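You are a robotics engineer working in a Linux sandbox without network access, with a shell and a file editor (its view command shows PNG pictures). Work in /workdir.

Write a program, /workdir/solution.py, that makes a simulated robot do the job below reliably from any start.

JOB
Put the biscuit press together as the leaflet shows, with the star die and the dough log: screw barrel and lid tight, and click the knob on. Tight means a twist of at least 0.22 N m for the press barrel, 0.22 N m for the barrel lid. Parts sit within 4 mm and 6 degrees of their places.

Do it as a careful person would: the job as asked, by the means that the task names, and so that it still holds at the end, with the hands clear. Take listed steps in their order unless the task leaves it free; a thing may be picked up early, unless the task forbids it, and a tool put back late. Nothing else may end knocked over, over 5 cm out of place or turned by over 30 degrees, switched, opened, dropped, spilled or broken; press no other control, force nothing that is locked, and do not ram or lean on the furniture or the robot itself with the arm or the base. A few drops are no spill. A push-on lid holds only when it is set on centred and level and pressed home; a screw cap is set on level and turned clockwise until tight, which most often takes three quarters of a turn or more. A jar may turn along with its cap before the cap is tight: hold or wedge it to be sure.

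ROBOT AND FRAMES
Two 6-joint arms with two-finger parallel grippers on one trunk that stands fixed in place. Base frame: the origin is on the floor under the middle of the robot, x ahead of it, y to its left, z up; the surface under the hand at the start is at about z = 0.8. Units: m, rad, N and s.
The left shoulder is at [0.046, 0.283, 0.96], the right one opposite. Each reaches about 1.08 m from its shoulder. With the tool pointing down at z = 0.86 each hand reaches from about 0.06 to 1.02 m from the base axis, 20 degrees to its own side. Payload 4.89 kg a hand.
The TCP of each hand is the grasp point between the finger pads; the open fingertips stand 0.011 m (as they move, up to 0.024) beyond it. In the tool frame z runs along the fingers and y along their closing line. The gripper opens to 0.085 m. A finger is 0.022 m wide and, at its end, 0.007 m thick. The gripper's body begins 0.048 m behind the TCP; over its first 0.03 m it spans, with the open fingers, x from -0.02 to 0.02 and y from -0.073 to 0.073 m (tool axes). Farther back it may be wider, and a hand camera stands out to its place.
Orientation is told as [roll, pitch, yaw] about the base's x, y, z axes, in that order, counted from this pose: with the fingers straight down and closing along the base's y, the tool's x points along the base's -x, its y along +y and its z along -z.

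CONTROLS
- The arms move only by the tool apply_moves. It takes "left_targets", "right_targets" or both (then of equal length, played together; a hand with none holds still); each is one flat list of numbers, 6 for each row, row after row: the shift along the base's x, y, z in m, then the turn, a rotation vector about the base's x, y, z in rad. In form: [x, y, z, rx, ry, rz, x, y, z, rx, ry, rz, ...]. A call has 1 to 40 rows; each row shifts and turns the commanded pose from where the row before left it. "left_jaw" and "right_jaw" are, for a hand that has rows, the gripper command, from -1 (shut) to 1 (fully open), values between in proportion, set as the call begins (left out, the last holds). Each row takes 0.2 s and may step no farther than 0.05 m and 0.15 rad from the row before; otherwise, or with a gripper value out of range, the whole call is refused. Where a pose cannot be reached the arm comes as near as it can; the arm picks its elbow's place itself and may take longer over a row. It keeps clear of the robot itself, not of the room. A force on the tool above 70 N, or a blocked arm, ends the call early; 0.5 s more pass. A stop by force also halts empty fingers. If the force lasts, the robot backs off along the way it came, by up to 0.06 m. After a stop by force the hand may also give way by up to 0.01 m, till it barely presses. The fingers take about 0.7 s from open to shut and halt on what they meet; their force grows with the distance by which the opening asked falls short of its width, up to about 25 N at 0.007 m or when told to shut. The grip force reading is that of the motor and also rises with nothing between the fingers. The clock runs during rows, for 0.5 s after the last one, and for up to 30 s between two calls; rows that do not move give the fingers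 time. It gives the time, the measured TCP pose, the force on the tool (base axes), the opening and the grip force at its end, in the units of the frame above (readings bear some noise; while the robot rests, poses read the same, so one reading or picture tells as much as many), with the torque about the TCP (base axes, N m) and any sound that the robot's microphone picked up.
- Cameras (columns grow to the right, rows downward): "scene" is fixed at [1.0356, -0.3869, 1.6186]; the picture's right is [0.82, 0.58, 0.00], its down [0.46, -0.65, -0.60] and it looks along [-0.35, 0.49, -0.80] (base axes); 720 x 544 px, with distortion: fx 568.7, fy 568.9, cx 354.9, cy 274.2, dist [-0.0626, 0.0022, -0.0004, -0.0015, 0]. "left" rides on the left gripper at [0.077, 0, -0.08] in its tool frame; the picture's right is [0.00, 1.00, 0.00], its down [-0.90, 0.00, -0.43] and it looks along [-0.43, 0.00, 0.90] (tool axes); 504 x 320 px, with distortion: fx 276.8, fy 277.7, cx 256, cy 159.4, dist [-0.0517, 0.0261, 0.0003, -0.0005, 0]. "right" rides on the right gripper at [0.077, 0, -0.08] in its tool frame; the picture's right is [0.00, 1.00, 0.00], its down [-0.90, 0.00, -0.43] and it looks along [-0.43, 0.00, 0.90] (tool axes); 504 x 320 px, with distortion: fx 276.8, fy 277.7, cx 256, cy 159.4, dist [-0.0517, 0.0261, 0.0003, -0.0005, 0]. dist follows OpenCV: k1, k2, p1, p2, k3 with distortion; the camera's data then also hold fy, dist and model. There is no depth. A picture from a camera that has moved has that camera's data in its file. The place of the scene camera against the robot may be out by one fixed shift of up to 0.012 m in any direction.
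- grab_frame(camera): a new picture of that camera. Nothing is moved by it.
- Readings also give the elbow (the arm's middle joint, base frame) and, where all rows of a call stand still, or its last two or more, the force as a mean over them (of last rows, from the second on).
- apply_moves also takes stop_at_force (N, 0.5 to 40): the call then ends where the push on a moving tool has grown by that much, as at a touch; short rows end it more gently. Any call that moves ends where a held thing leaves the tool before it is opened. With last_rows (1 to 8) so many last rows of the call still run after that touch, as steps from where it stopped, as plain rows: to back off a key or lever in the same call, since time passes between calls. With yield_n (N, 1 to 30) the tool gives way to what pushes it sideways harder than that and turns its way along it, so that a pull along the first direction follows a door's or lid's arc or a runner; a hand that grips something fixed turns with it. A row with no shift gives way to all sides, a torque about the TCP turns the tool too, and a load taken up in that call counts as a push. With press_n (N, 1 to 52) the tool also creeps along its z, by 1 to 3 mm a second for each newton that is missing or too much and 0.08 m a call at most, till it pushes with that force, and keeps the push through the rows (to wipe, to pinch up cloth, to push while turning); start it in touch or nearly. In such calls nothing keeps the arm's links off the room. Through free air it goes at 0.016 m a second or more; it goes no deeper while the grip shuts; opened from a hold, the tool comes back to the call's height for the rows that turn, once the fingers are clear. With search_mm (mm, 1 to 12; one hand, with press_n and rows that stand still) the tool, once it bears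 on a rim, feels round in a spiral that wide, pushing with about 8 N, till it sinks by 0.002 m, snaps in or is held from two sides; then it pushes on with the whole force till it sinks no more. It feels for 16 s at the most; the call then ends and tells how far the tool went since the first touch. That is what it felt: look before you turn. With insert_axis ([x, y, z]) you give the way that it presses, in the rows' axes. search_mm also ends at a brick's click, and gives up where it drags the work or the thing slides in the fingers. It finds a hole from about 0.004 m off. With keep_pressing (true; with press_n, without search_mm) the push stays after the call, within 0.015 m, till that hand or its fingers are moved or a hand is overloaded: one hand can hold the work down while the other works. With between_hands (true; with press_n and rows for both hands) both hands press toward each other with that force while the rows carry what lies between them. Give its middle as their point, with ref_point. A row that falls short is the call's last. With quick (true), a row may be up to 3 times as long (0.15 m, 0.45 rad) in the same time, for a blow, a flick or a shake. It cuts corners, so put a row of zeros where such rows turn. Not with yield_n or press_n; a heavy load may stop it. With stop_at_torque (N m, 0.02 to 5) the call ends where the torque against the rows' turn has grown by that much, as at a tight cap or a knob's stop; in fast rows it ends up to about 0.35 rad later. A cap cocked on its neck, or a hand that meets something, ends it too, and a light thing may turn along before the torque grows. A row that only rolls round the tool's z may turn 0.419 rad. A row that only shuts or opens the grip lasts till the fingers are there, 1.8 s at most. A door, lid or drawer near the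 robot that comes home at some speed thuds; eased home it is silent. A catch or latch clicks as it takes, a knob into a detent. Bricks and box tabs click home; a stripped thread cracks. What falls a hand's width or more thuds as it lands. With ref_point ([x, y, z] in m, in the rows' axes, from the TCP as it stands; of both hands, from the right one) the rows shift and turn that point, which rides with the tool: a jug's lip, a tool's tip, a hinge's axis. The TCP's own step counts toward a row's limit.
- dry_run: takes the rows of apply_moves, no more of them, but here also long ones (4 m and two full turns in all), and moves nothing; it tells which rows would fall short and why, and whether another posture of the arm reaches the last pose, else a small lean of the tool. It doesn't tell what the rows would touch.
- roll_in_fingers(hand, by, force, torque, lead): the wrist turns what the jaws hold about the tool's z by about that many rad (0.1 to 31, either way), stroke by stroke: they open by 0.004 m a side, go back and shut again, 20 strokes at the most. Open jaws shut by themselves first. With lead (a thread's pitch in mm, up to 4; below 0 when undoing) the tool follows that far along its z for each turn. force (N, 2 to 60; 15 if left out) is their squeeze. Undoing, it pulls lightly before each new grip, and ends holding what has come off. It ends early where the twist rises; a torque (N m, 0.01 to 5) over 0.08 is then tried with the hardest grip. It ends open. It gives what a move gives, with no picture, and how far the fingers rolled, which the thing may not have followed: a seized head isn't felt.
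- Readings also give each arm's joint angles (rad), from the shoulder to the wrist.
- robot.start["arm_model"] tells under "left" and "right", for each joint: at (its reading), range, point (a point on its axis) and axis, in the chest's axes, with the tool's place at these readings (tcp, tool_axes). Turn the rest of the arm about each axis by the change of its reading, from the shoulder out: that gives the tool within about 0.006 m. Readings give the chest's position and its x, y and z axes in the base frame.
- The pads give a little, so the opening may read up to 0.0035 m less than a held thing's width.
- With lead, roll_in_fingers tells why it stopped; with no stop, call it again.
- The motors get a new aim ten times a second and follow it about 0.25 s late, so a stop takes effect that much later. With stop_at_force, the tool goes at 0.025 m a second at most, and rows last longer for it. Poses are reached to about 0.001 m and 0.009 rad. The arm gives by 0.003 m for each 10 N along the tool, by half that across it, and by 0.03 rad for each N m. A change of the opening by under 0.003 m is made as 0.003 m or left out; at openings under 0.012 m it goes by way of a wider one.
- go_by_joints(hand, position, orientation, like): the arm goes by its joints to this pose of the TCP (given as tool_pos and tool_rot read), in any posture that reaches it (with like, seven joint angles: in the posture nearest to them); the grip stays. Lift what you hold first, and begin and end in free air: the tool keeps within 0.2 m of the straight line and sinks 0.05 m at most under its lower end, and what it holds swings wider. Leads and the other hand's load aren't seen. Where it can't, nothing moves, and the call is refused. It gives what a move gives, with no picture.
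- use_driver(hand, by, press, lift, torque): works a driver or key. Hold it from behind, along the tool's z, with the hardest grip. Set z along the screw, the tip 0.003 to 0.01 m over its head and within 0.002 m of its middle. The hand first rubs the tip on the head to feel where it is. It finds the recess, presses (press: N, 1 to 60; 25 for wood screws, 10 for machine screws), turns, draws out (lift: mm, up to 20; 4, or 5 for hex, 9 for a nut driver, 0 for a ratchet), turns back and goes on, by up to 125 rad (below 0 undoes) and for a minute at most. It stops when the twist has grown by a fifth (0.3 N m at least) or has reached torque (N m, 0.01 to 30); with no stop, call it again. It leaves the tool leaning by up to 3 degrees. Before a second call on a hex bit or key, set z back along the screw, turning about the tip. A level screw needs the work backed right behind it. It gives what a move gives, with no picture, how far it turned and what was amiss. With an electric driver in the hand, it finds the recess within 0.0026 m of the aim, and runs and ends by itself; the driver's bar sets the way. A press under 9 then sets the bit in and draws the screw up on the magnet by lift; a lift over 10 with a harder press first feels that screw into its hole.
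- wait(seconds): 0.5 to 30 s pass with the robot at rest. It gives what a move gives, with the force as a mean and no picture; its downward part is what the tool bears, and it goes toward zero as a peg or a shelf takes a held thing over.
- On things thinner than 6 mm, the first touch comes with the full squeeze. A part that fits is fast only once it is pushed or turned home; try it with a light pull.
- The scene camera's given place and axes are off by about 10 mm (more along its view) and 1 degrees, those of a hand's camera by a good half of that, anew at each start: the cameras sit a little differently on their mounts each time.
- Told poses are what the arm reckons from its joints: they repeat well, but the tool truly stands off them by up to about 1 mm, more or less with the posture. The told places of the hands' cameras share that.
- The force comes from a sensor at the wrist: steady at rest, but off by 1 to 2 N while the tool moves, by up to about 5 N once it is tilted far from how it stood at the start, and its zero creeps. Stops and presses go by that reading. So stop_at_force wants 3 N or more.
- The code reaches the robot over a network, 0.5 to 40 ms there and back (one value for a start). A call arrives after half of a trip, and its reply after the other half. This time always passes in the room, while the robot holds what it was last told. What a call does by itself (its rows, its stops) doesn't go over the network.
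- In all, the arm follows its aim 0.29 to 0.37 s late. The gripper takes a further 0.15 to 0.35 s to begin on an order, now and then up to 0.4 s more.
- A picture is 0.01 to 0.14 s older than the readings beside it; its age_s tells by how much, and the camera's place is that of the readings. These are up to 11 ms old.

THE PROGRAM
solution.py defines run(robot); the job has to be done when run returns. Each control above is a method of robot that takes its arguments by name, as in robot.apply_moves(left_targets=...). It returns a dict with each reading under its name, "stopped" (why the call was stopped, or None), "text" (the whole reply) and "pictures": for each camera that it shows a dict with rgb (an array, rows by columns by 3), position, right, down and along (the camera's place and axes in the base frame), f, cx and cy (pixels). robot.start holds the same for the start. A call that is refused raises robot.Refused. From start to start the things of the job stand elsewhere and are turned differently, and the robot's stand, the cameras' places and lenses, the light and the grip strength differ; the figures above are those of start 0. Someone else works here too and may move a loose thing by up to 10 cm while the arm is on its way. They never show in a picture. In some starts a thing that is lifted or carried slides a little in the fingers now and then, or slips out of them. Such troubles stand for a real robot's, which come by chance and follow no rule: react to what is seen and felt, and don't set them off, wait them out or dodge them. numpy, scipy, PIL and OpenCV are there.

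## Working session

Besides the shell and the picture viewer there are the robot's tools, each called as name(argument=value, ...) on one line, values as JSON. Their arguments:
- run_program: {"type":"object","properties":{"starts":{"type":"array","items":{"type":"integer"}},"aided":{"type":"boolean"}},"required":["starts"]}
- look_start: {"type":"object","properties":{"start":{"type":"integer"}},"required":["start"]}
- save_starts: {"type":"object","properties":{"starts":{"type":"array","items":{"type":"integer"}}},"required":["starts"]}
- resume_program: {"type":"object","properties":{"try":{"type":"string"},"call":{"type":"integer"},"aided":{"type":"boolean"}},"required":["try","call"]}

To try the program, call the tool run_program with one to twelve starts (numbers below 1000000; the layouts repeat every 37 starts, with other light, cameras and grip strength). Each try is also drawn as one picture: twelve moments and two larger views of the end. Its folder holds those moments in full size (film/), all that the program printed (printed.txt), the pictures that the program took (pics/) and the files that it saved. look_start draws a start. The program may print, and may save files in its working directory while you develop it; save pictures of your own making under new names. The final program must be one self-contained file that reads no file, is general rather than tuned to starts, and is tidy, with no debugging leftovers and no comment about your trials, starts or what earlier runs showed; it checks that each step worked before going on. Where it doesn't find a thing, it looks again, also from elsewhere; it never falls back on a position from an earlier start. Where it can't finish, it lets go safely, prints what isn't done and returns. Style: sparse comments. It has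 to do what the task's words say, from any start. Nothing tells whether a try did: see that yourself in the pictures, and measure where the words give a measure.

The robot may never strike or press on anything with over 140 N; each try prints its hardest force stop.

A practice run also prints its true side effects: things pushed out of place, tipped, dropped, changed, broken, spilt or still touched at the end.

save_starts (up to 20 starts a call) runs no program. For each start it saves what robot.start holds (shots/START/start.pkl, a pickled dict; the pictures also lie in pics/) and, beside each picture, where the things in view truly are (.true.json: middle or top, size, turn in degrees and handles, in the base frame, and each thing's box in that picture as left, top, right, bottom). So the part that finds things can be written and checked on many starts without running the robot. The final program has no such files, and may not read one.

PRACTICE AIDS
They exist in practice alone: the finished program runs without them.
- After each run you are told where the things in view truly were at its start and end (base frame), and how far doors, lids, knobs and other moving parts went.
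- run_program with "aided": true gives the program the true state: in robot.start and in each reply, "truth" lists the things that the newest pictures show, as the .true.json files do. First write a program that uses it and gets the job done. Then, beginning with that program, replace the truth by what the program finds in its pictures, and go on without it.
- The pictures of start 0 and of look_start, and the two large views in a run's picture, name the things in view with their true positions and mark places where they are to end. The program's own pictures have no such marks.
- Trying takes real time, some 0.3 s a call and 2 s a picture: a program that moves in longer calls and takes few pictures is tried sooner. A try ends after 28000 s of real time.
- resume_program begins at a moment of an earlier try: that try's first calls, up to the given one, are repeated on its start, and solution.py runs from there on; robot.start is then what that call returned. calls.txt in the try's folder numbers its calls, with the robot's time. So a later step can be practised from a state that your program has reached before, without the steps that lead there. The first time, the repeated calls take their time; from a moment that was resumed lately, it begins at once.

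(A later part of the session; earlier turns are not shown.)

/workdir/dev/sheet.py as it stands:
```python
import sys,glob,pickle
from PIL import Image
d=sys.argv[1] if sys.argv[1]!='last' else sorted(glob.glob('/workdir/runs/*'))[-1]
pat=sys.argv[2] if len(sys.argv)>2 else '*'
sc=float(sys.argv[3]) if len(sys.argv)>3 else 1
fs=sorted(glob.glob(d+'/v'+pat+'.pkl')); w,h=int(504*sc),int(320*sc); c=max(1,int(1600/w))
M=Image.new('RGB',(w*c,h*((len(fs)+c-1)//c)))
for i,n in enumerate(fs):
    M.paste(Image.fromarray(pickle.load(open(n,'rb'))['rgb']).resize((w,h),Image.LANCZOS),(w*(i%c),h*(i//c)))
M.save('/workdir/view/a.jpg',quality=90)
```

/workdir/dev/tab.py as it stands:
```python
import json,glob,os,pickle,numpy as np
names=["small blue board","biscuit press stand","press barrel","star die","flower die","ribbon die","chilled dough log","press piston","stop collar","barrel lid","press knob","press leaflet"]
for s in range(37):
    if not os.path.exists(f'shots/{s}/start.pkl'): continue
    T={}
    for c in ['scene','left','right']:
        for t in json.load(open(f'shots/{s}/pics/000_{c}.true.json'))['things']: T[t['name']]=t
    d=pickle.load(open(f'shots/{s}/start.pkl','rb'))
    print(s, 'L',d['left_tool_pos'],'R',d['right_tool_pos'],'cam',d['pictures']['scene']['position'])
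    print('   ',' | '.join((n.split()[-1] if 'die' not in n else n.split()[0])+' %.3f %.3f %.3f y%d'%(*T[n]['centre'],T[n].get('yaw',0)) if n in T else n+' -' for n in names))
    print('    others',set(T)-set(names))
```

View /workdir/start0/pics/000_scene.png

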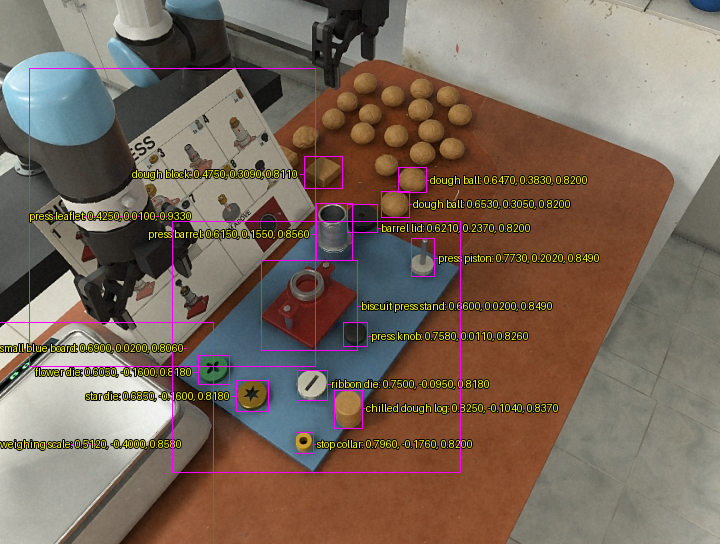

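View /workdir/start0/pics/000_left.png

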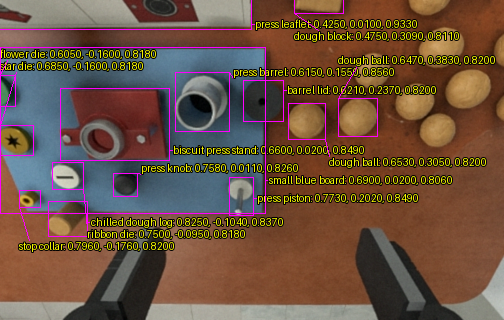

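```bash
cd /workdir; python3 dev/tab.py | grep -v others | cut -c1-420; ls runs/012_start0 runs/005_start0
```

```text
0 L [0.6075, 0.2311, 1.1422] R [0.6133, -0.1937, 1.0665] cam [ 1.0356 -0.3869  1.6186]
    board 0.690 0.020 0.806 y90 | stand 0.660 0.020 0.849 y90 | barrel 0.615 0.155 0.856 y90 | star 0.685 -0.160 0.818 y90 | flower 0.605 -0.160 0.818 y90 | ribbon 0.750 -0.095 0.818 y90 | log 0.825 -0.104 0.837 y-128 | piston 0.773 0.202 0.849 y-105 | collar 0.796 -0.176 0.820 y1 | lid 0.621 0.237 0.820 y-97 | knob 0.758 0.011 0.826 y26 | leaflet 0.425 0.010 0.933 y90
1 L [0.6427, 0.3289, 1.1097] R [0.5146, -0.2218, 1.1688] cam [ 1.2502 -0.7779  1.7888]
    small blue board - | stand 0.791 0.025 0.849 y88 | barrel 0.750 0.161 0.856 y88 | star 0.809 -0.156 0.818 y88 | flower die - | ribbon die - | log 0.888 -0.189 0.837 y-119 | piston 0.755 0.239 0.849 y131 | collar 0.716 -0.083 0.820 y87 | lid 0.869 0.132 0.820 y88 | knob 0.939 0.087 0.826 y84 | press leaflet -
2 L [0.4809, 0.2877, 1.1575] R [0.5421, -0.1409, 1.0894] cam [ 1.1138 -0.6859  1.8063]
    small blue board - | stand 0.710 0.120 0.849 y90 | barrel 0.647 0.274 0.842 y-50 | star 0.794 -0.106 0.816 y-107 | flower 0.655 -0.060 0.818 y90 | ribbon die - | log 0.875 -0.078 0.837 y71 | piston 0.740 0.305 0.849 y90 | collar 0.869 -0.003 0.820 y149 | lid 0.823 0.320 0.820 y65 | knob 0.854 0.199 0.826 y4 | leaflet 0.475 0.110 0.933 y90
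3 L [0.6665, 0.3317, 1.0993] R [0.5365, -0.162, 1.1629] cam [1.2474 0.7102 1.4513]
    small blue board - | stand 0.760 0.070 0.849 y90 | barrel 0.782 0.213 0.842 y46 | star 0.920 -0.096 0.818 y-120 | flower die - | ribbon die - | log 0.784 -0.116 0.837 y135 | piston 0.835 0.315 0.842 y78 | collar 0.915 0.014 0.820 y-180 | lid 0.873 0.192 0.820 y93 | knob 0.943 0.312 0.814 y-114 | press leaflet -
4 L [0.5335, 0.1718, 1.1306] R [0.5098, -0.2331, 1.1661] cam [1.1801 0.4859 1.5133]
    small blue board - | stand 0.684 -0.023 0.849 y-152 | barrel 0.604 0.154 0.842 y-12 | star 0.833 -0.049 0.817 y9 | flower 0.605 -0.210 0.818 y90 | ribbon die - | log 0.745 -0.212 0.837 y12 | piston 0.736 0.108 0.849 y61 | collar 0.685 -0.200 0.820 y148 | lid 0.765 0.229 0.808 y-77 | knob 0.856 0.073 0.814 y-56 | leaflet 0.427 -0.043 0.933 y92
5 L [0.5375, 0.1591, 1.0909] R [0.4916, -0.269, 1.0953] cam [ 1.0555 -0.4126  1.65  ]
    small blue board - | stand 0.660 -0.080 0.849 y90 | barrel 0.666 0.120 0.842 y-37 | star 0.709 -0.275 0.818 y-75 | flower 0.605 -0.260 0.818 y90 | ribbon die - | log 0.645 -0.190 0.837 y90 | piston 0.746 0.181 0.837 y-162 | collar 0.813 -0.130 0.820 y-148 | lid 0.735 0.030 0.820 y90 | knob 0.838 0.169 0.814 y-98 | leaflet 0.433 -0.093 0.933 y92
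6 L [0.651, 0.3991, 1.0685] R [0.5425, -0.1412, 1.0899] cam [1.369  0.6377 1.9042]
    small blue board - | stand 0.760 0.070 0.849 y90 | barrel 0.677 0.252 0.842 y96 | star 0.789 -0.121 0.818 y33 | flower die - | ribbon die - | log 0.678 -0.039 0.837 y-64 | piston 0.783 0.314 0.842 y-8 | collar 0.766 -0.024 0.820 y-66 | lid 0.865 0.126 0.820 y-21 | knob 0.967 -0.031 0.814 y139 | leaflet 0.525 0.060 0.933 y90
7 L [0.531, 0.1798, 1.1571] R [0.5334, -0.2835, 1.1251] cam [ 1.2375 -0.6091  1.3776]
    small blue board - | stand 0.645 -0.037 0.849 y106 | barrel 0.580 0.111 0.842 y3 | star 0.715 -0.269 0.818 y-145 | flower 0.605 -0.260 0.818 y90 | ribbon die - | log 0.771 -0.135 0.837 y92 | piston 0.768 0.164 0.842 y-12 | collar 0.808 -0.295 0.820 y90 | lid 0.777 0.020 0.820 y157 | knob 0.864 -0.104 0.814 y58 | leaflet 0.433 -0.093 0.933 y92
8 L [0.5383, 0.1577, 1.1672] R [0.6253, -0.3164, 1.0644] cam [1.143  0.4929 1.5089]
    board 0.745 -0.077 0.806 y91 | stand 0.715 -0.078 0.849 y91 | barrel 0.630 0.104 0.842 y-71 | star 0.830 -0.293 0.818 y95 | flower 0.664 -0.259 0.818 y91 | ribbon 0.808 -0.191 0.818 y91 | log 0.624 -0.101 0.837 y97 | piston 0.735 0.204 0.813 y175 | collar 0.850 -0.140 0.820 y-7 | lid 0.735 0.063 0.820 y31 | knob 0.904 0.157 0.814 y117 | leaflet 0.475 -0.090 0.933 y90
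9 L [0.5499, 0.2704, 1.1401] R [0.5994, -0.1786, 1.0923] cam [0.966  0.7017 1.4737]
    small blue board - | stand 0.710 0.070 0.849 y90 | barrel 0.649 0.193 0.842 y-78 | star 0.876 -0.112 0.818 y64 | flower 0.655 -0.110 0.818 y90 | ribbon 0.800 -0.045 0.818 y90 | log 0.630 -0.039 0.837 y7 | piston 0.635 0.282 0.849 y5 | collar 0.878 -0.035 0.820 y7 | lid 0.782 0.224 0.820 y-166 | knob 0.879 0.146 0.826 y157 | leaflet 0.475 0.060 0.933 y89
10 L [0.5071, 0.2385, 1.1461] R [0.5112, -0.2299, 1.0887] cam [1.1142 0.4333 1.6841]
    small blue board - | stand 0.697 0.057 0.849 y1 | barrel 0.671 0.310 0.835 y86 | star 0.825 0.030 0.818 y-179 | flower 0.655 -0.110 0.818 y90 | ribbon die - | log 0.622 -0.044 0.837 y-72 | piston 0.803 0.345 0.837 y-6 | collar 0.823 -0.144 0.820 y-158 | lid 0.810 0.128 0.820 y178 | knob 0.891 0.151 0.814 y-15 | leaflet 0.475 0.060 0.933 y90
11 L [0.6318, 0.3336, 1.0952] R [0.6287, -0.207, 1.1092] cam [1.2214 0.5253 1.4887]
    small blue board - | stand 0.690 0.018 0.849 y-80 | barrel 0.613 0.176 0.842 y75 | star 0.685 -0.160 0.818 y90 | flower 0.605 -0.160 0.818 y90 | ribbon die - | log 0.818 -0.143 0.837 y-107 | piston 0.711 0.270 0.837 y-159 | collar 0.566 -0.047 0.820 y-18 | lid 0.694 0.139 0.820 y-78 | knob 0.852 -0.022 0.814 y-145 | press leaflet -
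12 L [0.476, 0.2958, 1.1607] R [0.5332, -0.1739, 1.1699] cam [1.0528 0.7081 1.5217]
    small blue board - | stand 0.783 0.114 0.849 y7 | barrel 0.724 0.330 0.836 y1 | star 0.916 -0.084 0.818 y-11 | flower 0.705 -0.060 0.818 y90 | ribbon die - | log 0.821 -0.064 0.837 y170 | piston 0.865 0.375 0.837 y100 | collar 0.694 0.014 0.820 y45 | lid 0.835 0.230 0.820 y90 | knob 0.948 0.315 0.814 y175 | leaflet 0.525 0.110 0.933 y90
13 L [0.6129, 0.3179, 1.1627] R [0.5374, -0.1594, 1.1297] cam [ 1.2663 -0.2892  1.6051]
    small blue board - | stand 0.710 0.120 0.849 y90 | barrel 0.737 0.242 0.842 y-65 | star 0.789 -0.110 0.814 y78 | flower 0.655 -0.060 0.818 y90 | ribbon die - | log 0.808 0.077 0.837 y37 | piston 0.660 0.335 0.849 y-23 | collar 0.878 -0.001 0.820 y-125 | lid 0.821 0.266 0.820 y-102 | knob 0.871 0.383 0.814 y-85 | leaflet 0.475 0.110 0.933 y90
14 L [0.5668, 0.2435, 1.1147] R [0.6177, -0.1828, 1.1067] cam [ 1.132  -0.4554  1.4927]
    small blue board - | stand 0.760 0.020 0.849 y90 | barrel 0.881 0.234 0.839 y46 | star 0.816 -0.167 0.818 y-36 | flower 0.705 -0.160 0.818 y90 | ribbon die - | log 0.745 -0.090 0.837 y90 | piston 0.731 0.193 0.849 y66 | collar 0.632 -0.015 0.811 y-92 | lid 0.835 0.130 0.820 y90 | knob 0.953 0.193 0.814 y170 | leaflet 0.525 0.010 0.933 y90
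15 L [0.5272, 0.1895, 1.0801] R [0.5149, -0.221, 1.0701] cam [ 1.1795 -0.7626  1.7956]
    small blue board - | stand 0.710 -0.030 0.849 y90 | barrel 0.665 0.105 0.856 y90 | star 0.842 -0.261 0.814 y77 | flower 0.655 -0.210 0.818 y90 | ribbon die - | log 0.828 -0.043 0.837 y-146 | piston 0.618 0.174 0.849 y-77 | collar 0.705 -0.153 0.820 y-168 | lid 0.785 0.080 0.820 y90 | knob 0.830 0.150 0.826 y90 | leaflet 0.475 -0.040 0.933 y90
16 L [0.5674, 0.1866, 1.1213] R [0.472, -0.3024, 1.1504] cam [1.0391 0.5827 1.55  ]
    small blue board - | stand 0.835 -0.046 0.849 y-178 | barrel 0.706 0.145 0.842 y-135 | star 0.695 -0.099 0.818 y-74 | flower die - | ribbon die - | log 0.807 -0.226 0.837 y-171 | piston 0.821 0.188 0.849 y-147 | collar 0.877 -0.236 0.820 y155 | lid 0.832 0.101 0.820 y-176 | knob 0.923 0.086 0.826 y66 | leaflet 0.525 -0.040 0.933 y90
17 L [0.5586, 0.2367, 1.1605] R [0.5629, -0.2857, 1.1594] cam [ 1.1428 -0.4231  1.6143]
    small blue board - | stand 0.660 0.020 0.849 y90 | barrel 0.611 0.144 0.842 y176 | star 0.790 -0.205 0.816 y-131 | flower 0.605 -0.160 0.818 y90 | ribbon die - | log 0.674 -0.093 0.837 y-5 | piston 0.742 0.284 0.837 y0 | collar 0.809 -0.078 0.820 y-38 | lid 0.768 0.192 0.820 y81 | knob 0.808 0.032 0.826 y-114 | leaflet 0.425 0.010 0.933 y90
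18 L [0.5748, 0.1923, 1.0708] R [0.6439, -0.2811, 1.0801] cam [ 1.0861 -0.4292  1.5984]
    small blue board - | stand 0.679 -0.031 0.849 y8 | barrel 0.641 0.137 0.842 y141 | star 0.727 -0.257 0.815 y-59 | flower 0.605 -0.210 0.818 y90 | ribbon 0.750 -0.145 0.818 y90 | log 0.821 -0.114 0.837 y-40 | piston 0.755 0.231 0.837 y90 | collar 0.808 -0.183 0.820 y118 | lid 0.772 0.134 0.820 y75 | knob 0.814 0.033 0.826 y-135 | press leaflet -
19 L [0.6021, 0.2071, 1.112] R [0.527, -0.1896, 1.1467] cam [0.9825 0.6164 1.5224]
    board 0.690 0.020 0.806 y90 | stand 0.642 0.051 0.849 y101 | barrel 0.597 0.211 0.841 y120 | star 0.612 -0.066 0.818 y-76 | flower 0.605 -0.160 0.818 y90 | ribbon die - | log 0.827 0.005 0.837 y-147 | piston 0.685 0.232 0.849 y102 | collar 0.753 -0.190 0.820 y-17 | lid 0.762 0.113 0.820 y11 | knob 0.856 -0.072 0.814 y-97 | leaflet 0.425 0.010 0.933 y90
20 L [0.5623, 0.2922, 1.1179] R [0.6531, -0.2821, 1.068] cam [ 1.0747 -0.5469  1.4721]
    small blue board - | stand 0.610 0.020 0.849 y90 | barrel 0.565 0.155 0.856 y90 | star 0.629 -0.140 0.818 y140 | flower 0.555 -0.160 0.818 y90 | ribbon 0.700 -0.095 0.818 y90 | log 0.778 0.001 0.837 y-152 | piston 0.520 0.232 0.849 y95 | collar 0.543 -0.084 0.820 y68 | lid 0.710 0.190 0.820 y9 | knob 0.804 0.062 0.814 y8 | press leaflet -
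21 L [0.5434, 0.1355, 1.1324] R [0.6367, -0.3016, 1.1224] cam [1.1929 0.6095 1.3935]
    small blue board - | stand 0.760 -0.030 0.849 y90 | barrel 0.745 0.112 0.842 y-40 | star 0.785 -0.210 0.818 y90 | flower 0.705 -0.210 0.818 y90 | ribbon die - | log 0.925 -0.150 0.837 y99 | piston 0.866 0.254 0.837 y-79 | collar 0.856 -0.249 0.820 y-87 | lid 0.838 0.168 0.820 y163 | knob 0.940 0.195 0.816 y161 | leaflet 0.525 -0.040 0.933 y90
22 L [0.5092, 0.2334, 1.105] R [0.5792, -0.2203, 1.0936] cam [1.2179 0.7387 1.8931]
    small blue board - | stand 0.760 0.020 0.849 y90 | barrel 0.872 0.215 0.841 y73 | star 0.785 -0.160 0.818 y90 | flower 0.705 -0.160 0.818 y90 | ribbon die - | log 0.764 -0.090 0.837 y177 | piston 0.695 0.264 0.842 y98 | collar 0.908 -0.212 0.814 y174 | lid 0.857 0.301 0.808 y-152 | knob 0.972 0.198 0.814 y55 | leaflet 0.525 0.010 0.933 y90
23 L [0.5837, 0.1818, 1.112] R [0.5966, -0.2465, 1.1311] cam [1.1078 0.3831 1.6333]
    small blue board - | stand 0.726 0.001 0.849 y178 | barrel 0.729 0.140 0.842 y130 | star 0.770 -0.215 0.818 y-125 | flower 0.655 -0.210 0.818 y90 | ribbon die - | log 0.700 -0.109 0.837 y121 | piston 0.628 0.182 0.849 y-77 | collar 0.848 -0.273 0.811 y3 | lid 0.793 0.247 0.808 y-23 | knob 0.876 0.019 0.826 y30 | leaflet 0.474 -0.042 0.933 y90
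24 L [0.6244, 0.306, 1.0975] R [0.6532, -0.2821, 1.098] cam [1.0515 0.5293 1.6375]
    board 0.690 0.120 0.806 y90 | stand 0.660 0.120 0.849 y90 | barrel 0.570 0.338 0.840 y172 | star 0.685 -0.060 0.818 y90 | flower die - | ribbon die - | log 0.765 0.073 0.837 y143 | piston 0.715 0.408 0.813 y2 | collar 0.683 -0.004 0.820 y151 | lid 0.777 0.154 0.820 y168 | knob 0.807 0.378 0.814 y-166 | leaflet 0.433 0.113 0.933 y88
26 L [0.5354, 0.1633, 1.0841] R [0.5954, -0.3174, 1.1665] cam [1.1636 0.3203 1.6303]
    small blue board - | stand 0.710 -0.030 0.849 y90 | barrel 0.665 0.105 0.856 y90 | star 0.735 -0.210 0.818 y90 | flower die - | ribbon die - | log 0.864 -0.042 0.837 y-96 | piston 0.740 0.178 0.849 y147 | collar 0.789 -0.208 0.820 y23 | lid 0.825 0.079 0.820 y15 | knob 0.909 -0.108 0.814 y91 | leaflet 0.463 -0.047 0.933 y90
27 L [0.6259, 0.3076, 1.1255] R [0.5325, -0.175, 1.1481] cam [ 1.3075 -0.5003  1.454 ]
    small blue board - | stand 0.760 -0.030 0.849 y90 | barrel 0.677 0.133 0.841 y147 | star 0.785 -0.210 0.818 y90 | flower die - | ribbon die - | log 0.854 -0.061 0.837 y-65 | piston 0.829 0.231 0.837 y8 | collar 0.928 -0.066 0.820 y-49 | lid 0.801 0.139 0.820 y59 | knob 0.899 0.247 0.814 y-61 | leaflet 0.525 -0.040 0.933 y90
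28 L [0.6191, 0.322, 1.0961] R [0.6529, -0.2821, 1.0954] cam [ 1.0478 -0.4336  1.4754]
    small blue board - | stand 0.610 0.020 0.849 y90 | barrel 0.552 0.170 0.842 y51 | star 0.770 -0.192 0.818 y-91 | flower 0.555 -0.160 0.818 y90 | ribbon die - | log 0.595 -0.090 0.837 y90 | piston 0.712 0.291 0.837 y168 | collar 0.485 -0.111 0.811 y-89 | lid 0.659 0.178 0.820 y172 | knob 0.809 0.136 0.814 y-102 | press leaflet -
29 L [0.4987, 0.254, 1.1657] R [0.5378, -0.1566, 1.1651] cam [ 1.342  -0.4437  1.9039]
    small blue board - | stand 0.710 0.120 0.849 y90 | barrel 0.807 0.410 0.830 y154 | star 0.780 -0.087 0.818 y147 | flower 0.655 -0.060 0.818 y90 | ribbon die - | log 0.851 -0.060 0.837 y-111 | piston 0.633 0.365 0.842 y-29 | collar 0.794 0.085 0.820 y-92 | lid 0.808 0.257 0.820 y-74 | knob 0.892 0.246 0.814 y41 | leaflet 0.475 0.110 0.933 y90
31 L [0.522, 0.2046, 1.1363] R [0.4896, -0.2716, 1.1367] cam [1.2909 0.4419 1.3994]
    small blue board - | stand 0.710 -0.080 0.849 y90 | barrel 0.656 0.123 0.842 y-22 | star 0.735 -0.260 0.818 y90 | flower 0.655 -0.260 0.818 y90 | ribbon die - | log 0.826 -0.341 0.819 y-179 | piston 0.815 0.194 0.837 y142 | collar 0.814 -0.115 0.820 y-134 | lid 0.767 0.116 0.820 y-174 | knob 0.868 0.086 0.826 y0 | leaflet 0.475 -0.090 0.933 y90
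32 L [0.6178, 0.1622, 1.0845] R [0.5801, -0.2831, 1.0634] cam [1.2899 0.4702 1.3957]
    small blue board - | stand 0.660 -0.080 0.849 y90 | barrel 0.621 0.083 0.842 y-73 | star 0.685 -0.260 0.818 y90 | flower 0.605 -0.260 0.818 y90 | ribbon 0.750 -0.195 0.818 y90 | log 0.869 -0.210 0.820 y-90 | piston 0.762 0.089 0.849 y-125 | collar 0.826 -0.104 0.820 y60 | lid 0.751 0.194 0.808 y-16 | knob 0.784 -0.049 0.826 y-149 | leaflet 0.436 -0.094 0.933 y91
33 L [0.5265, 0.192, 1.1389] R [0.5235, -0.2008, 1.1722] cam [ 1.2661 -0.5201  1.3951]
    small blue board - | stand 0.667 0.018 0.849 y89 | barrel 0.624 0.154 0.856 y89 | star 0.688 -0.162 0.818 y89 | flower 0.608 -0.161 0.818 y89 | ribbon die - | log 0.812 -0.020 0.837 y154 | piston 0.594 0.235 0.849 y174 | collar 0.827 -0.114 0.820 y2 | lid 0.718 0.210 0.820 y124 | knob 0.852 0.047 0.814 y-62 | leaflet 0.437 0.006 0.933 y89
34 L [0.5181, 0.2147, 1.1567] R [0.6281, -0.2123, 1.09] cam [ 1.362  -0.4428  1.389 ]
    small blue board - | stand 0.810 0.020 0.849 y90 | barrel 0.765 0.155 0.856 y90 | star 0.956 -0.024 0.818 y42 | flower 0.755 -0.160 0.818 y90 | ribbon 0.900 -0.095 0.818 y90 | log 0.844 -0.179 0.837 y169 | piston 0.907 0.302 0.837 y-54 | collar 0.840 -0.084 0.820 y49 | lid 0.923 0.213 0.820 y-69 | knob 0.967 0.063 0.826 y44 | leaflet 0.575 0.004 0.933 y90
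35 L [0.5255, 0.1967, 1.1174] R [0.5242, -0.1975, 1.1654] cam [1.1829 0.5931 1.4341]
    small blue board - | stand 0.710 0.020 0.849 y90 | barrel 0.658 0.176 0.842 y-81 | star 0.793 -0.205 0.816 y22 | flower 0.655 -0.160 0.818 y90 | ribbon die - | log 0.718 -0.112 0.837 y82 | piston 0.757 0.229 0.849 y-29 | collar 0.851 -0.111 0.820 y2 | lid 0.785 0.130 0.820 y90 | knob 0.928 0.010 0.814 y-174 | leaflet 0.478 0.004 0.933 y90
36 L [0.5344, 0.1695, 1.1186] R [0.5089, -0.3492, 1.0792] cam [ 0.9863 -0.7695  1.3971]
    small blue board - | stand 0.710 -0.080 0.849 y90 | barrel 0.699 0.042 0.842 y13 | star 0.817 -0.108 0.818 y-162 | flower 0.655 -0.260 0.818 y90 | ribbon die - | log 0.811 -0.280 0.837 y-81 | piston 0.764 0.124 0.849 y47 | collar 0.615 -0.141 0.820 y-20 | lid 0.817 0.011 0.820 y167 | knob 0.913 -0.039 0.814 y51 | leaflet 0.475 -0.090 0.933 y90
runs/005_start0:
calls.txt
film
film.png
pics
printed.txt
solution.py
v001_right.pkl
v002_right.pkl
v003_right.pkl
v004_right.pkl
v005_right.pkl
v006_right.pkl
v007_right.pkl
v008_right.pkl
v009_right.pkl

runs/012_start0:
calls.txt
film
film.png
log.txt
pics
printed.txt
solution.py
v001_right.pkl
v002_right.pkl
v003_right.pkl
v004_scene.pkl
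v005_right.pkl
v006_right.pkl
v007_right.pkl
```

```bash
cd /workdir; for r in runs/0*; do echo $r $(ls $r | grep pkl | tr '\n' ' '); done; python3 dev/sheet.py runs/005_start0 '*' 1
```

```text
runs/002_start1
runs/004_start0
runs/005_start0 v001_right.pkl v002_right.pkl v003_right.pkl v004_right.pkl v005_right.pkl v006_right.pkl v007_right.pkl v008_right.pkl v009_right.pkl
runs/006_start0 v001_right.pkl v002_left.pkl v003_left.pkl v004_right.pkl v005_right.pkl v006_right.pkl v007_right.pkl v008_left.pkl
runs/007_start0 v001_left.pkl v002_right.pkl v003_right.pkl v004_right.pkl v005_right.pkl v006_left.pkl v007_left.pkl v008_right.pkl v009_right.pkl v010_left.pkl v011_left.pkl v012_left.pkl v013_right.pkl v014_right.pkl v015_left.pkl
runs/008_start0 v001_right.pkl v002_right.pkl v003_right.pkl v004_right.pkl v005_right.pkl v006_right.pkl v007_right.pkl v008_right.pkl v009_right.pkl v010_right.pkl
runs/009_start0 v001_left.pkl v002_left.pkl v003_right.pkl v004_right.pkl v005_left.pkl v006_right.pkl v007_left.pkl v008_right.pkl v009_right.pkl v010_right.pkl v011_right.pkl v012_left.pkl v013_right.pkl v014_right.pkl v015_right.pkl v016_left.pkl v017_right.pkl
runs/010_start0 v001_right.pkl v002_left.pkl v003_left.pkl v004_right.pkl v005_right.pkl v006_right.pkl v007_left.pkl v008_right.pkl
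runs/011_start0
runs/012_start0 v001_right.pkl v002_right.pkl v003_right.pkl v004_scene.pkl v005_right.pkl v006_right.pkl v007_right.pkl
```

View /workdir/view/a.jpg

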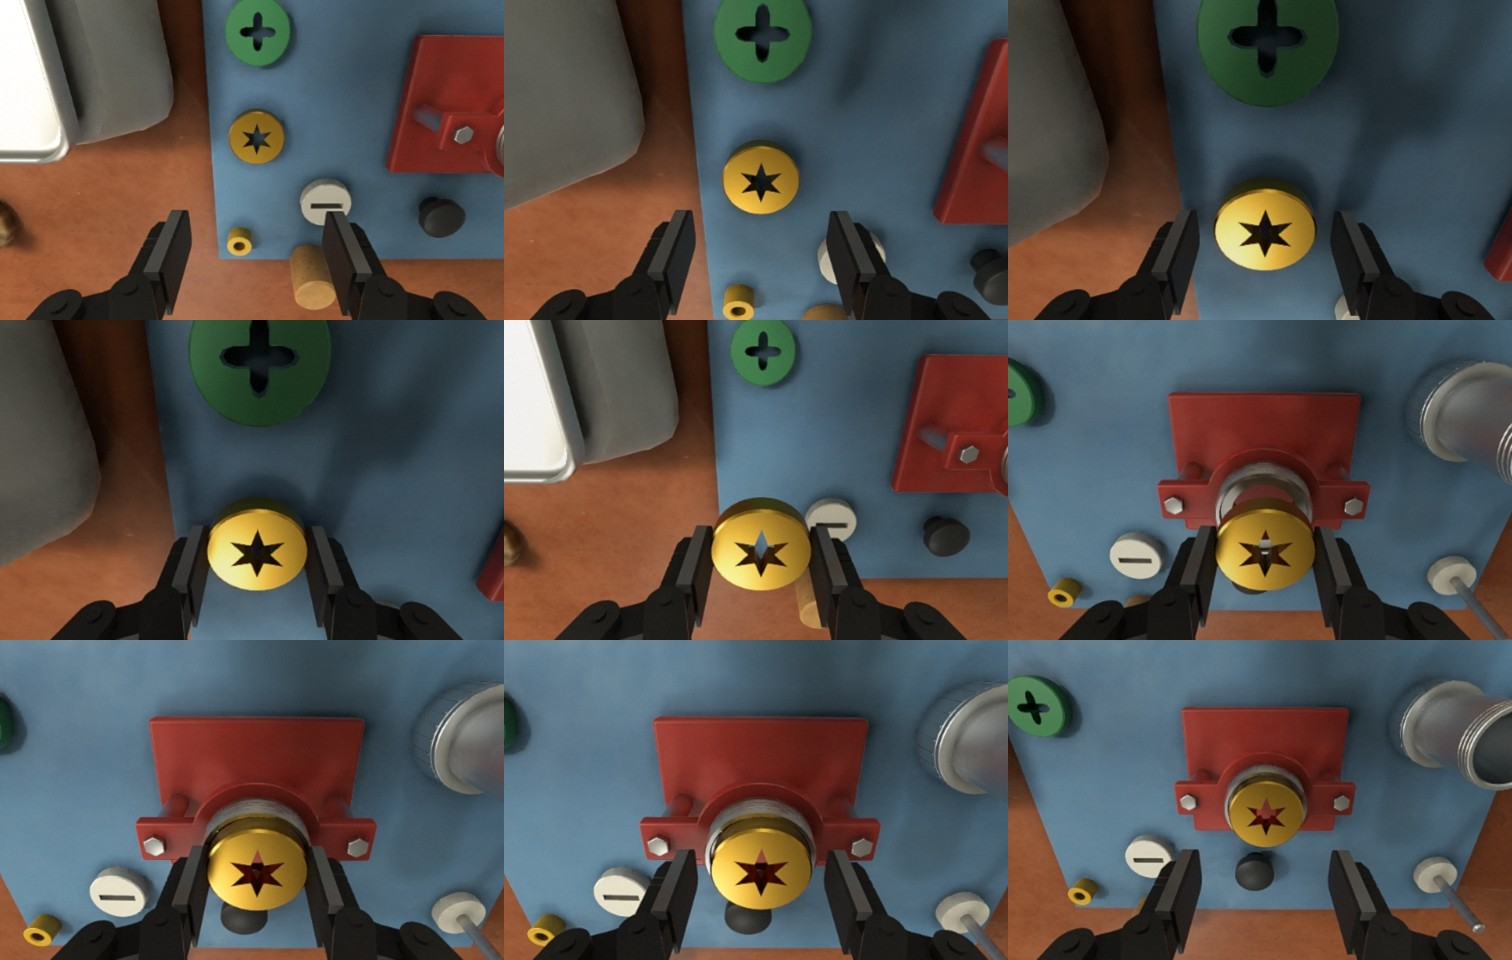

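```bash
cd /workdir; python3 dev/sheet.py runs/009_start0 '*' 0.78; cp view/a.jpg view/b.jpg; python3 dev/sheet.py runs/010_start0 '*' 1
```

```text
(no output)
```

View /workdir/view/b.jpg

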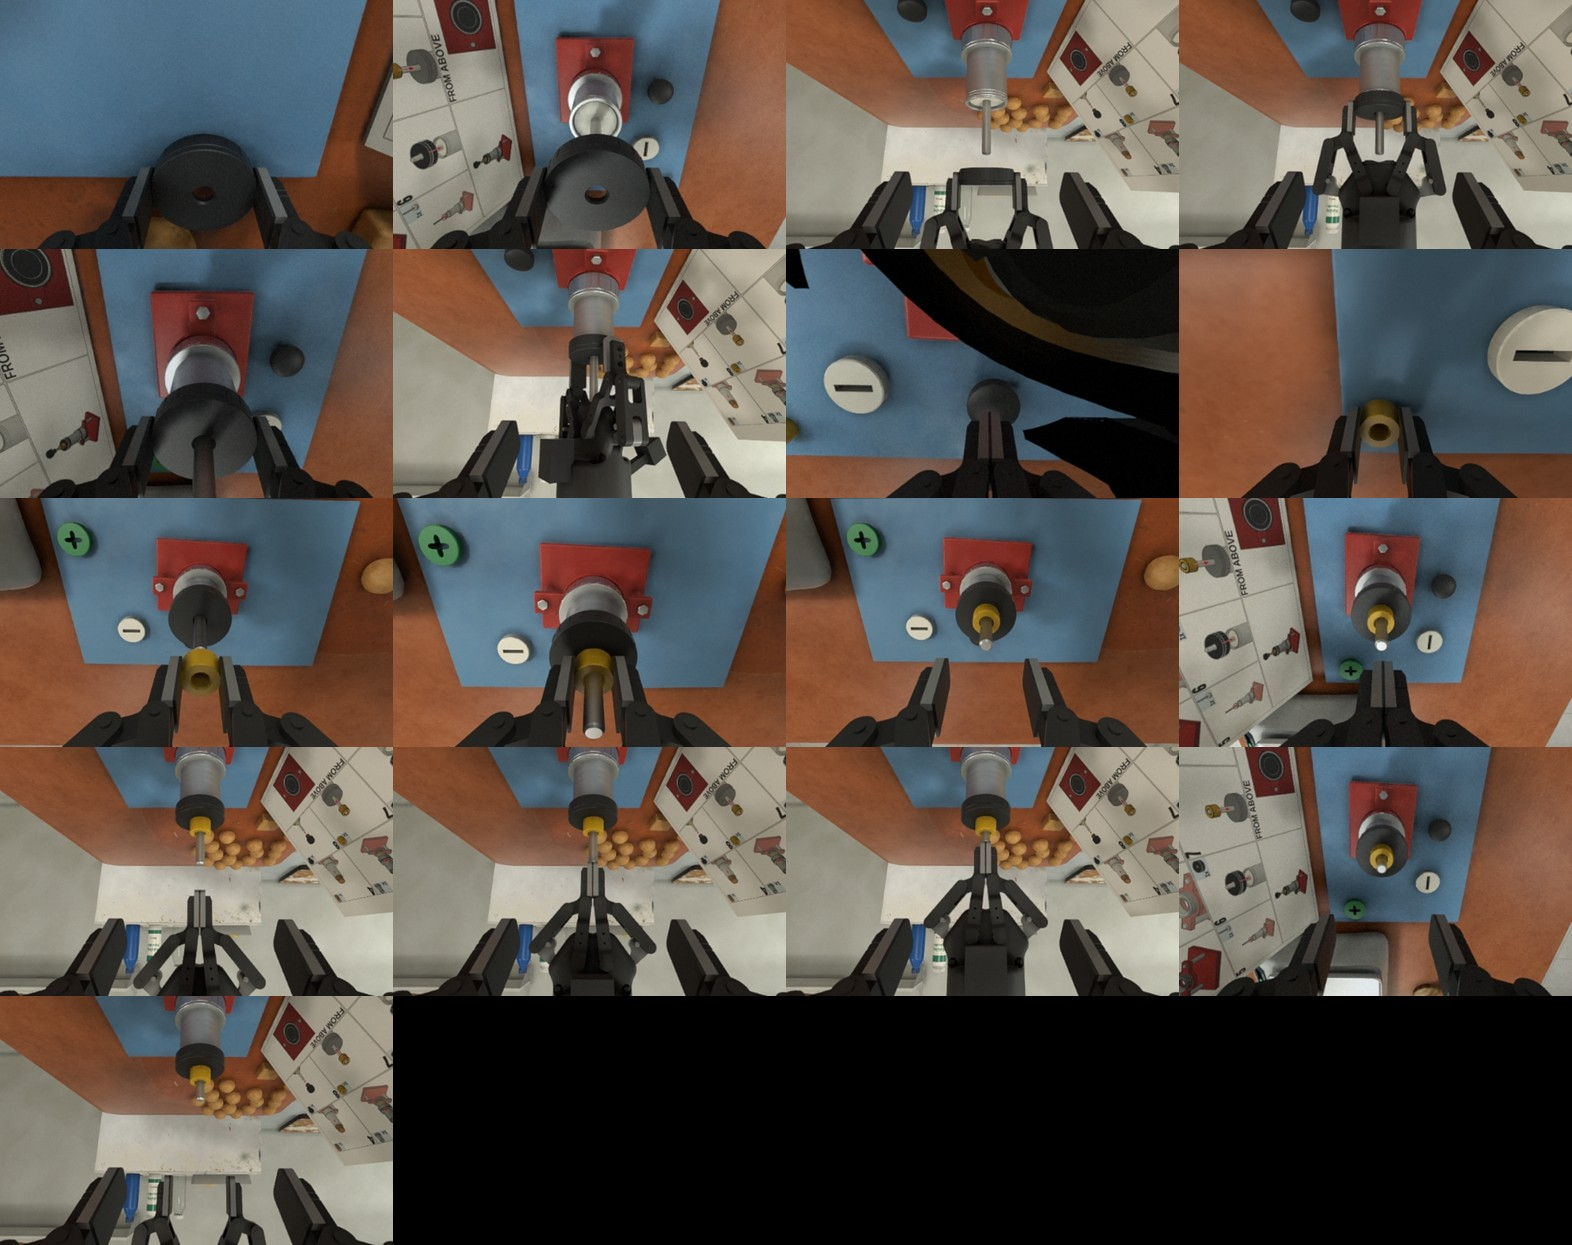

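View /workdir/view/a.jpg

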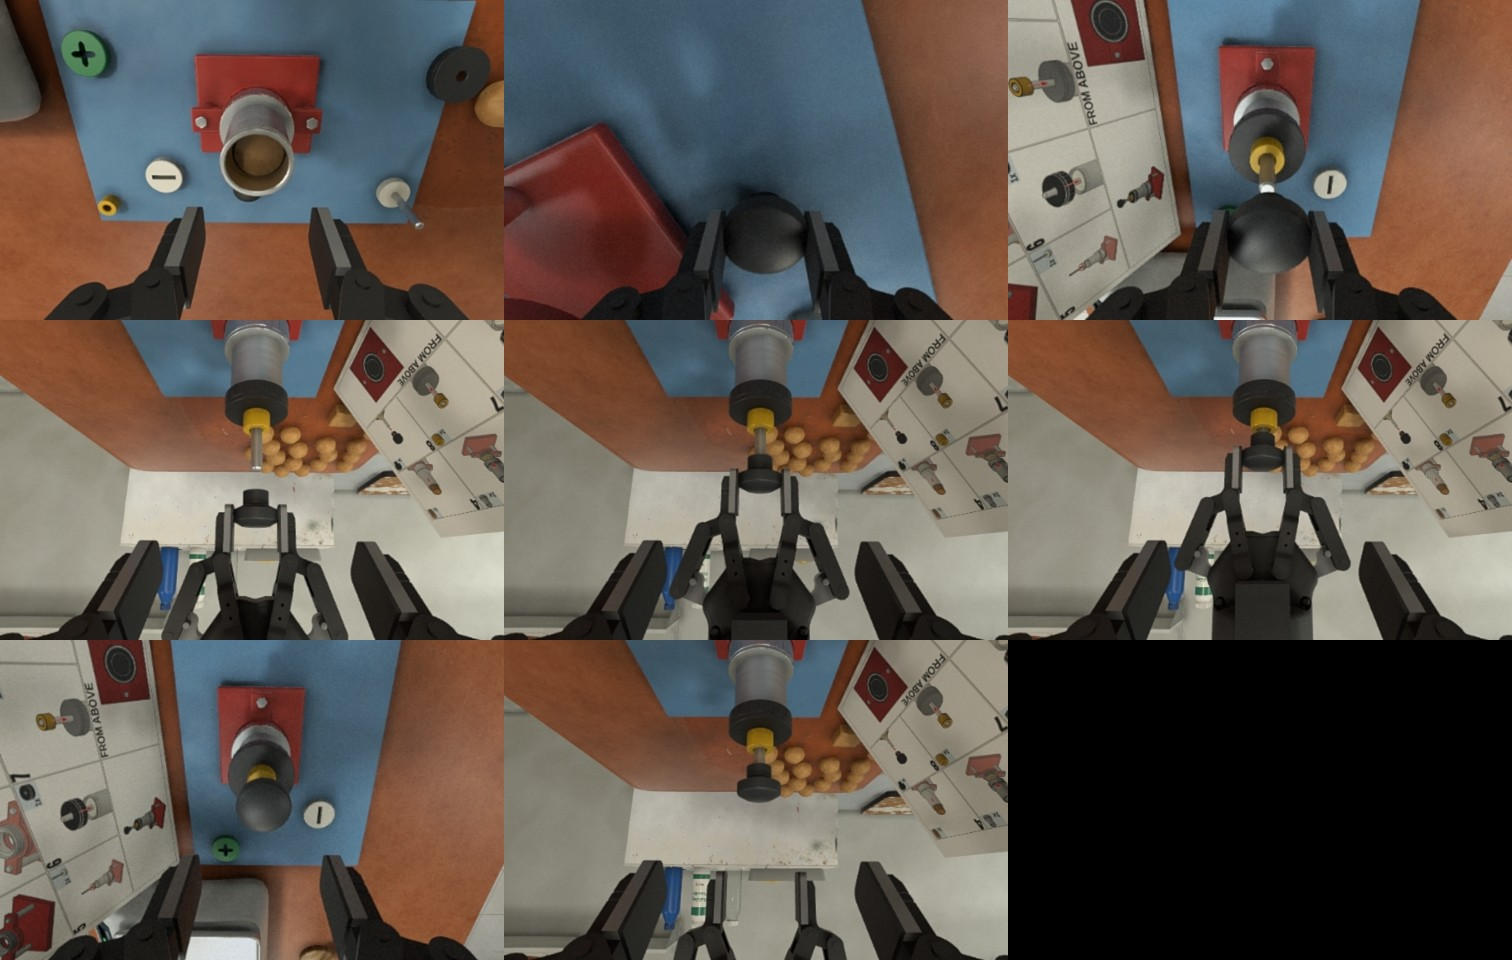

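```bash
cd /workdir; python3 - <<'E'
import json,pickle,numpy as np
for s in (2,8,22):
    for t in json.load(open(f'shots/{s}/pics/000_scene.true.json'))['things']:
        if t.get('tilt',0)>3 or 'leaf' in t['name'] or 'scale' in t['name']: print(s,t)
d=pickle.load(open('shots/2/start.pkl','rb'))
print(d.keys()); print(d['text'][:1500]); print({k:v for k,v in d['pictures']['left'].items() if k!='rgb'})
from PIL import Image
M=Image.new('RGB',(1440,1088))
for i,s in enumerate((3,12,21,34)): M.paste(Image.open(f'shots/{s}/pics/000_scene.png'),(720*(i%2),544*(i//2)))
M.save('view/a.jpg',quality=90)
E
```

```text
2 {'name': 'star die', 'centre': [0.794, -0.106, 0.816], 'size': [0.046, 0.046, 0.012], 'yaw': -107.0, 'tilt': 28, 'foot_top_z': [0.797, 0.834], 'box': [299, 416, 327, 444]}
2 {'name': 'press barrel', 'centre': [0.647, 0.274, 0.842], 'size': [0.064, 0.064, 0.088], 'yaw': -50.0, 'tilt': 97, 'foot_top_z': [0.805, 0.879], 'box': [308, 229, 346, 278]}
2 {'name': 'weighing scale', 'centre': [0.562, -0.3, 0.858], 'size': [0.355, 0.33, 0.116], 'yaw': -90.0, 'tilt': 0, 'foot_top_z': [0.8, 0.916], 'box': [-18, 356, 266, 559]}
2 {'name': 'scale tare key', 'centre': [0.434, -0.34, 0.865], 'handles': [[0.433, -0.34, 0.867]], 'moves': 'slides', 'axis': [0.59, 0.0, -0.81], 'now': -0.0, 'shut_open': [0.0, 0.002], 'box': [34, 445, 47, 456]}
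2 {'name': 'press leaflet', 'centre': [0.475, 0.11, 0.933], 'size': [0.42, 0.193, 0.265], 'yaw': 90.0, 'tilt': 0, 'foot_top_z': [0.8, 1.065], 'box': [97, 127, 306, 381]}
2 {'name': 'scale power key', 'centre': [0.434, -0.391, 0.865], 'handles': [[0.433, -0.391, 0.867]], 'moves': 'slides', 'axis': [0.59, 0.0, -0.81], 'now': -0.0, 'shut_open': [0.0, 0.002], 'box': [11, 471, 24, 483]}
8 {'name': 'press piston', 'centre': [0.735, 0.204, 0.813], 'size': [0.041, 0.041, 0.075], 'yaw': 175.0, 'tilt': 103, 'foot_top_z': [0.782, 0.844], 'box': [451, 387, 499, 445]}
8 {'name': 'press barrel', 'centre': [0.63, 0.104, 0.842], 'size': [0.064, 0.064, 0.088], 'yaw': -71.0, 'tilt': 97, 'foot_top_z': [0.805, 0.879], 'box': [454, 300, 527, 358]}
8 {'name': 'weighing scale', 'centre': [0.562, -0.5, 0.858], 'size': [0.355, 0.33, 0.116], 'yaw': -90.0, 'tilt': 0, 'foot_top_z': [0.8, 0.916], 'box': [213, 73, 396, 213]}
8 {'name': 'press leaflet', 'centre': [0.475, -0.09, 0.933], 'size': [0.42, 0.193, 0.265], 'yaw': 90.0, 'tilt': 0, 'foot_top_z': [0.8, 1.065], 'box': [364, 51, 635, 332]}
22 {'name': 'press piston', 'centre': [0.695, 0.264, 0.842], 'size': [0.041, 0.041, 0.075], 'yaw': 98.0, 'tilt': 26, 'foot_top_z': [0.798, 0.886], 'box': [474, 374, 503, 398]}
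22 {'name': 'stop collar', 'centre': [0.908, -0.212, 0.814], 'size': [0.024, 0.023, 0.016], 'yaw': 174.0, 'tilt': 50, 'foot_top_z': [0.796, 0.831], 'box': [264, 256, 278, 268]}
22 {'name': 'press barrel', 'centre': [0.872, 0.215, 0.841], 'size': [0.064, 0.064, 0.088], 'yaw': 73.0, 'tilt': 99, 'foot_top_z': [0.802, 0.879], 'box': [367, 374, 411, 435]}
22 {'name': 'weighing scale', 'centre': [0.612, -0.4, 0.858], 'size': [0.355, 0.33, 0.116], 'yaw': -90.0, 'tilt': 0, 'foot_top_z': [0.8, 0.916], 'box': [264, 90, 430, 232]}
22 {'name': 'press leaflet', 'centre': [0.525, 0.01, 0.933], 'size': [0.42, 0.193, 0.265], 'yaw': 90.0, 'tilt': 0, 'foot_top_z': [0.8, 1.065], 'box': [393, 102, 606, 361]}
22 {'name': 'scale tare key', 'centre': [0.484, -0.44, 0.865], 'handles': [[0.483, -0.44, 0.867]], 'moves': 'slides', 'axis': [0.59, 0.0, -0.81], 'now': -0.0, 'shut_open': [0.0, 0.002], 'box': [388, 120, 396, 126]}
dict_keys(['stopped', 'text', 'time', 'left_tool_pos', 'left_tool_rot', 'left_ft_force', 'left_wrist_torque', 'left_finger_gap', 'left_gripper_force', 'left_joint angles', 'left_elbow', 'right_tool_pos', 'right_tool_rot', 'right_ft_force', 'right_wrist_torque', 'right_finger_gap', 'right_gripper_force', 'right_joint angles', 'right_elbow', 'chest position', 'chest axes', 'pictures', 'arm_model'])
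time: 0.0
left_tool_pos: [0.4809, 0.2877, 1.1575]
left_tool_rot: [0.0, 0.0, 0.0]
left_ft_force: [0.0, 0.0, 0.0]
left_wrist_torque: [0.0, 0.0, 0.0]
left_finger_gap: 0.0851
left_gripper_force: 0.2
left_joint angles: [-0.005, -0.168, 0.0, 1.686, 1.518, 1.571, -0.005]
left_elbow: [-0.011, 0.413, 1.3789]
right_tool_pos: [0.5421, -0.1409, 1.0894]
right_tool_rot: [0.002, -0.002, 0.002]
right_ft_force: [0.0, 0.0, 0.0]
right_wrist_torque: [0.0, 0.0, 0.0]
right_finger_gap: 0.0851
right_gripper_force: 0.0
right_joint angles: [0.281, 0.122, 0.0, 1.58, 1.702, 1.569, 0.279]
right_elbow: [0.1069, -0.399, 1.382]
chest position: [-0.0001, 0.0, 0.9602]
chest axes: [[1.0, -0.0002, 0.0], [0.0002, 1.0, 0.0], [0.0, 0.0, 1.0]]
{'position': array([0.4039, 0.288 , 1.2374]), 'right': array([ 5.e-04,  1.e+00, -0.e+00]), 'down': array([ 9.032e-01, -4.000e-04,  4.293e-01]), 'along': array([ 4.293e-01, -2.000e-04, -9.032e-01]), 'f': 276.8, 'cx': 256.0, 'cy': 159.4, 'fy': 277.7, 'dist': array([-0.0517,  0.0261,  0.0003, -0.0005,  0.    ]), 'model': 'radial', 'age_s': 0.049}
```

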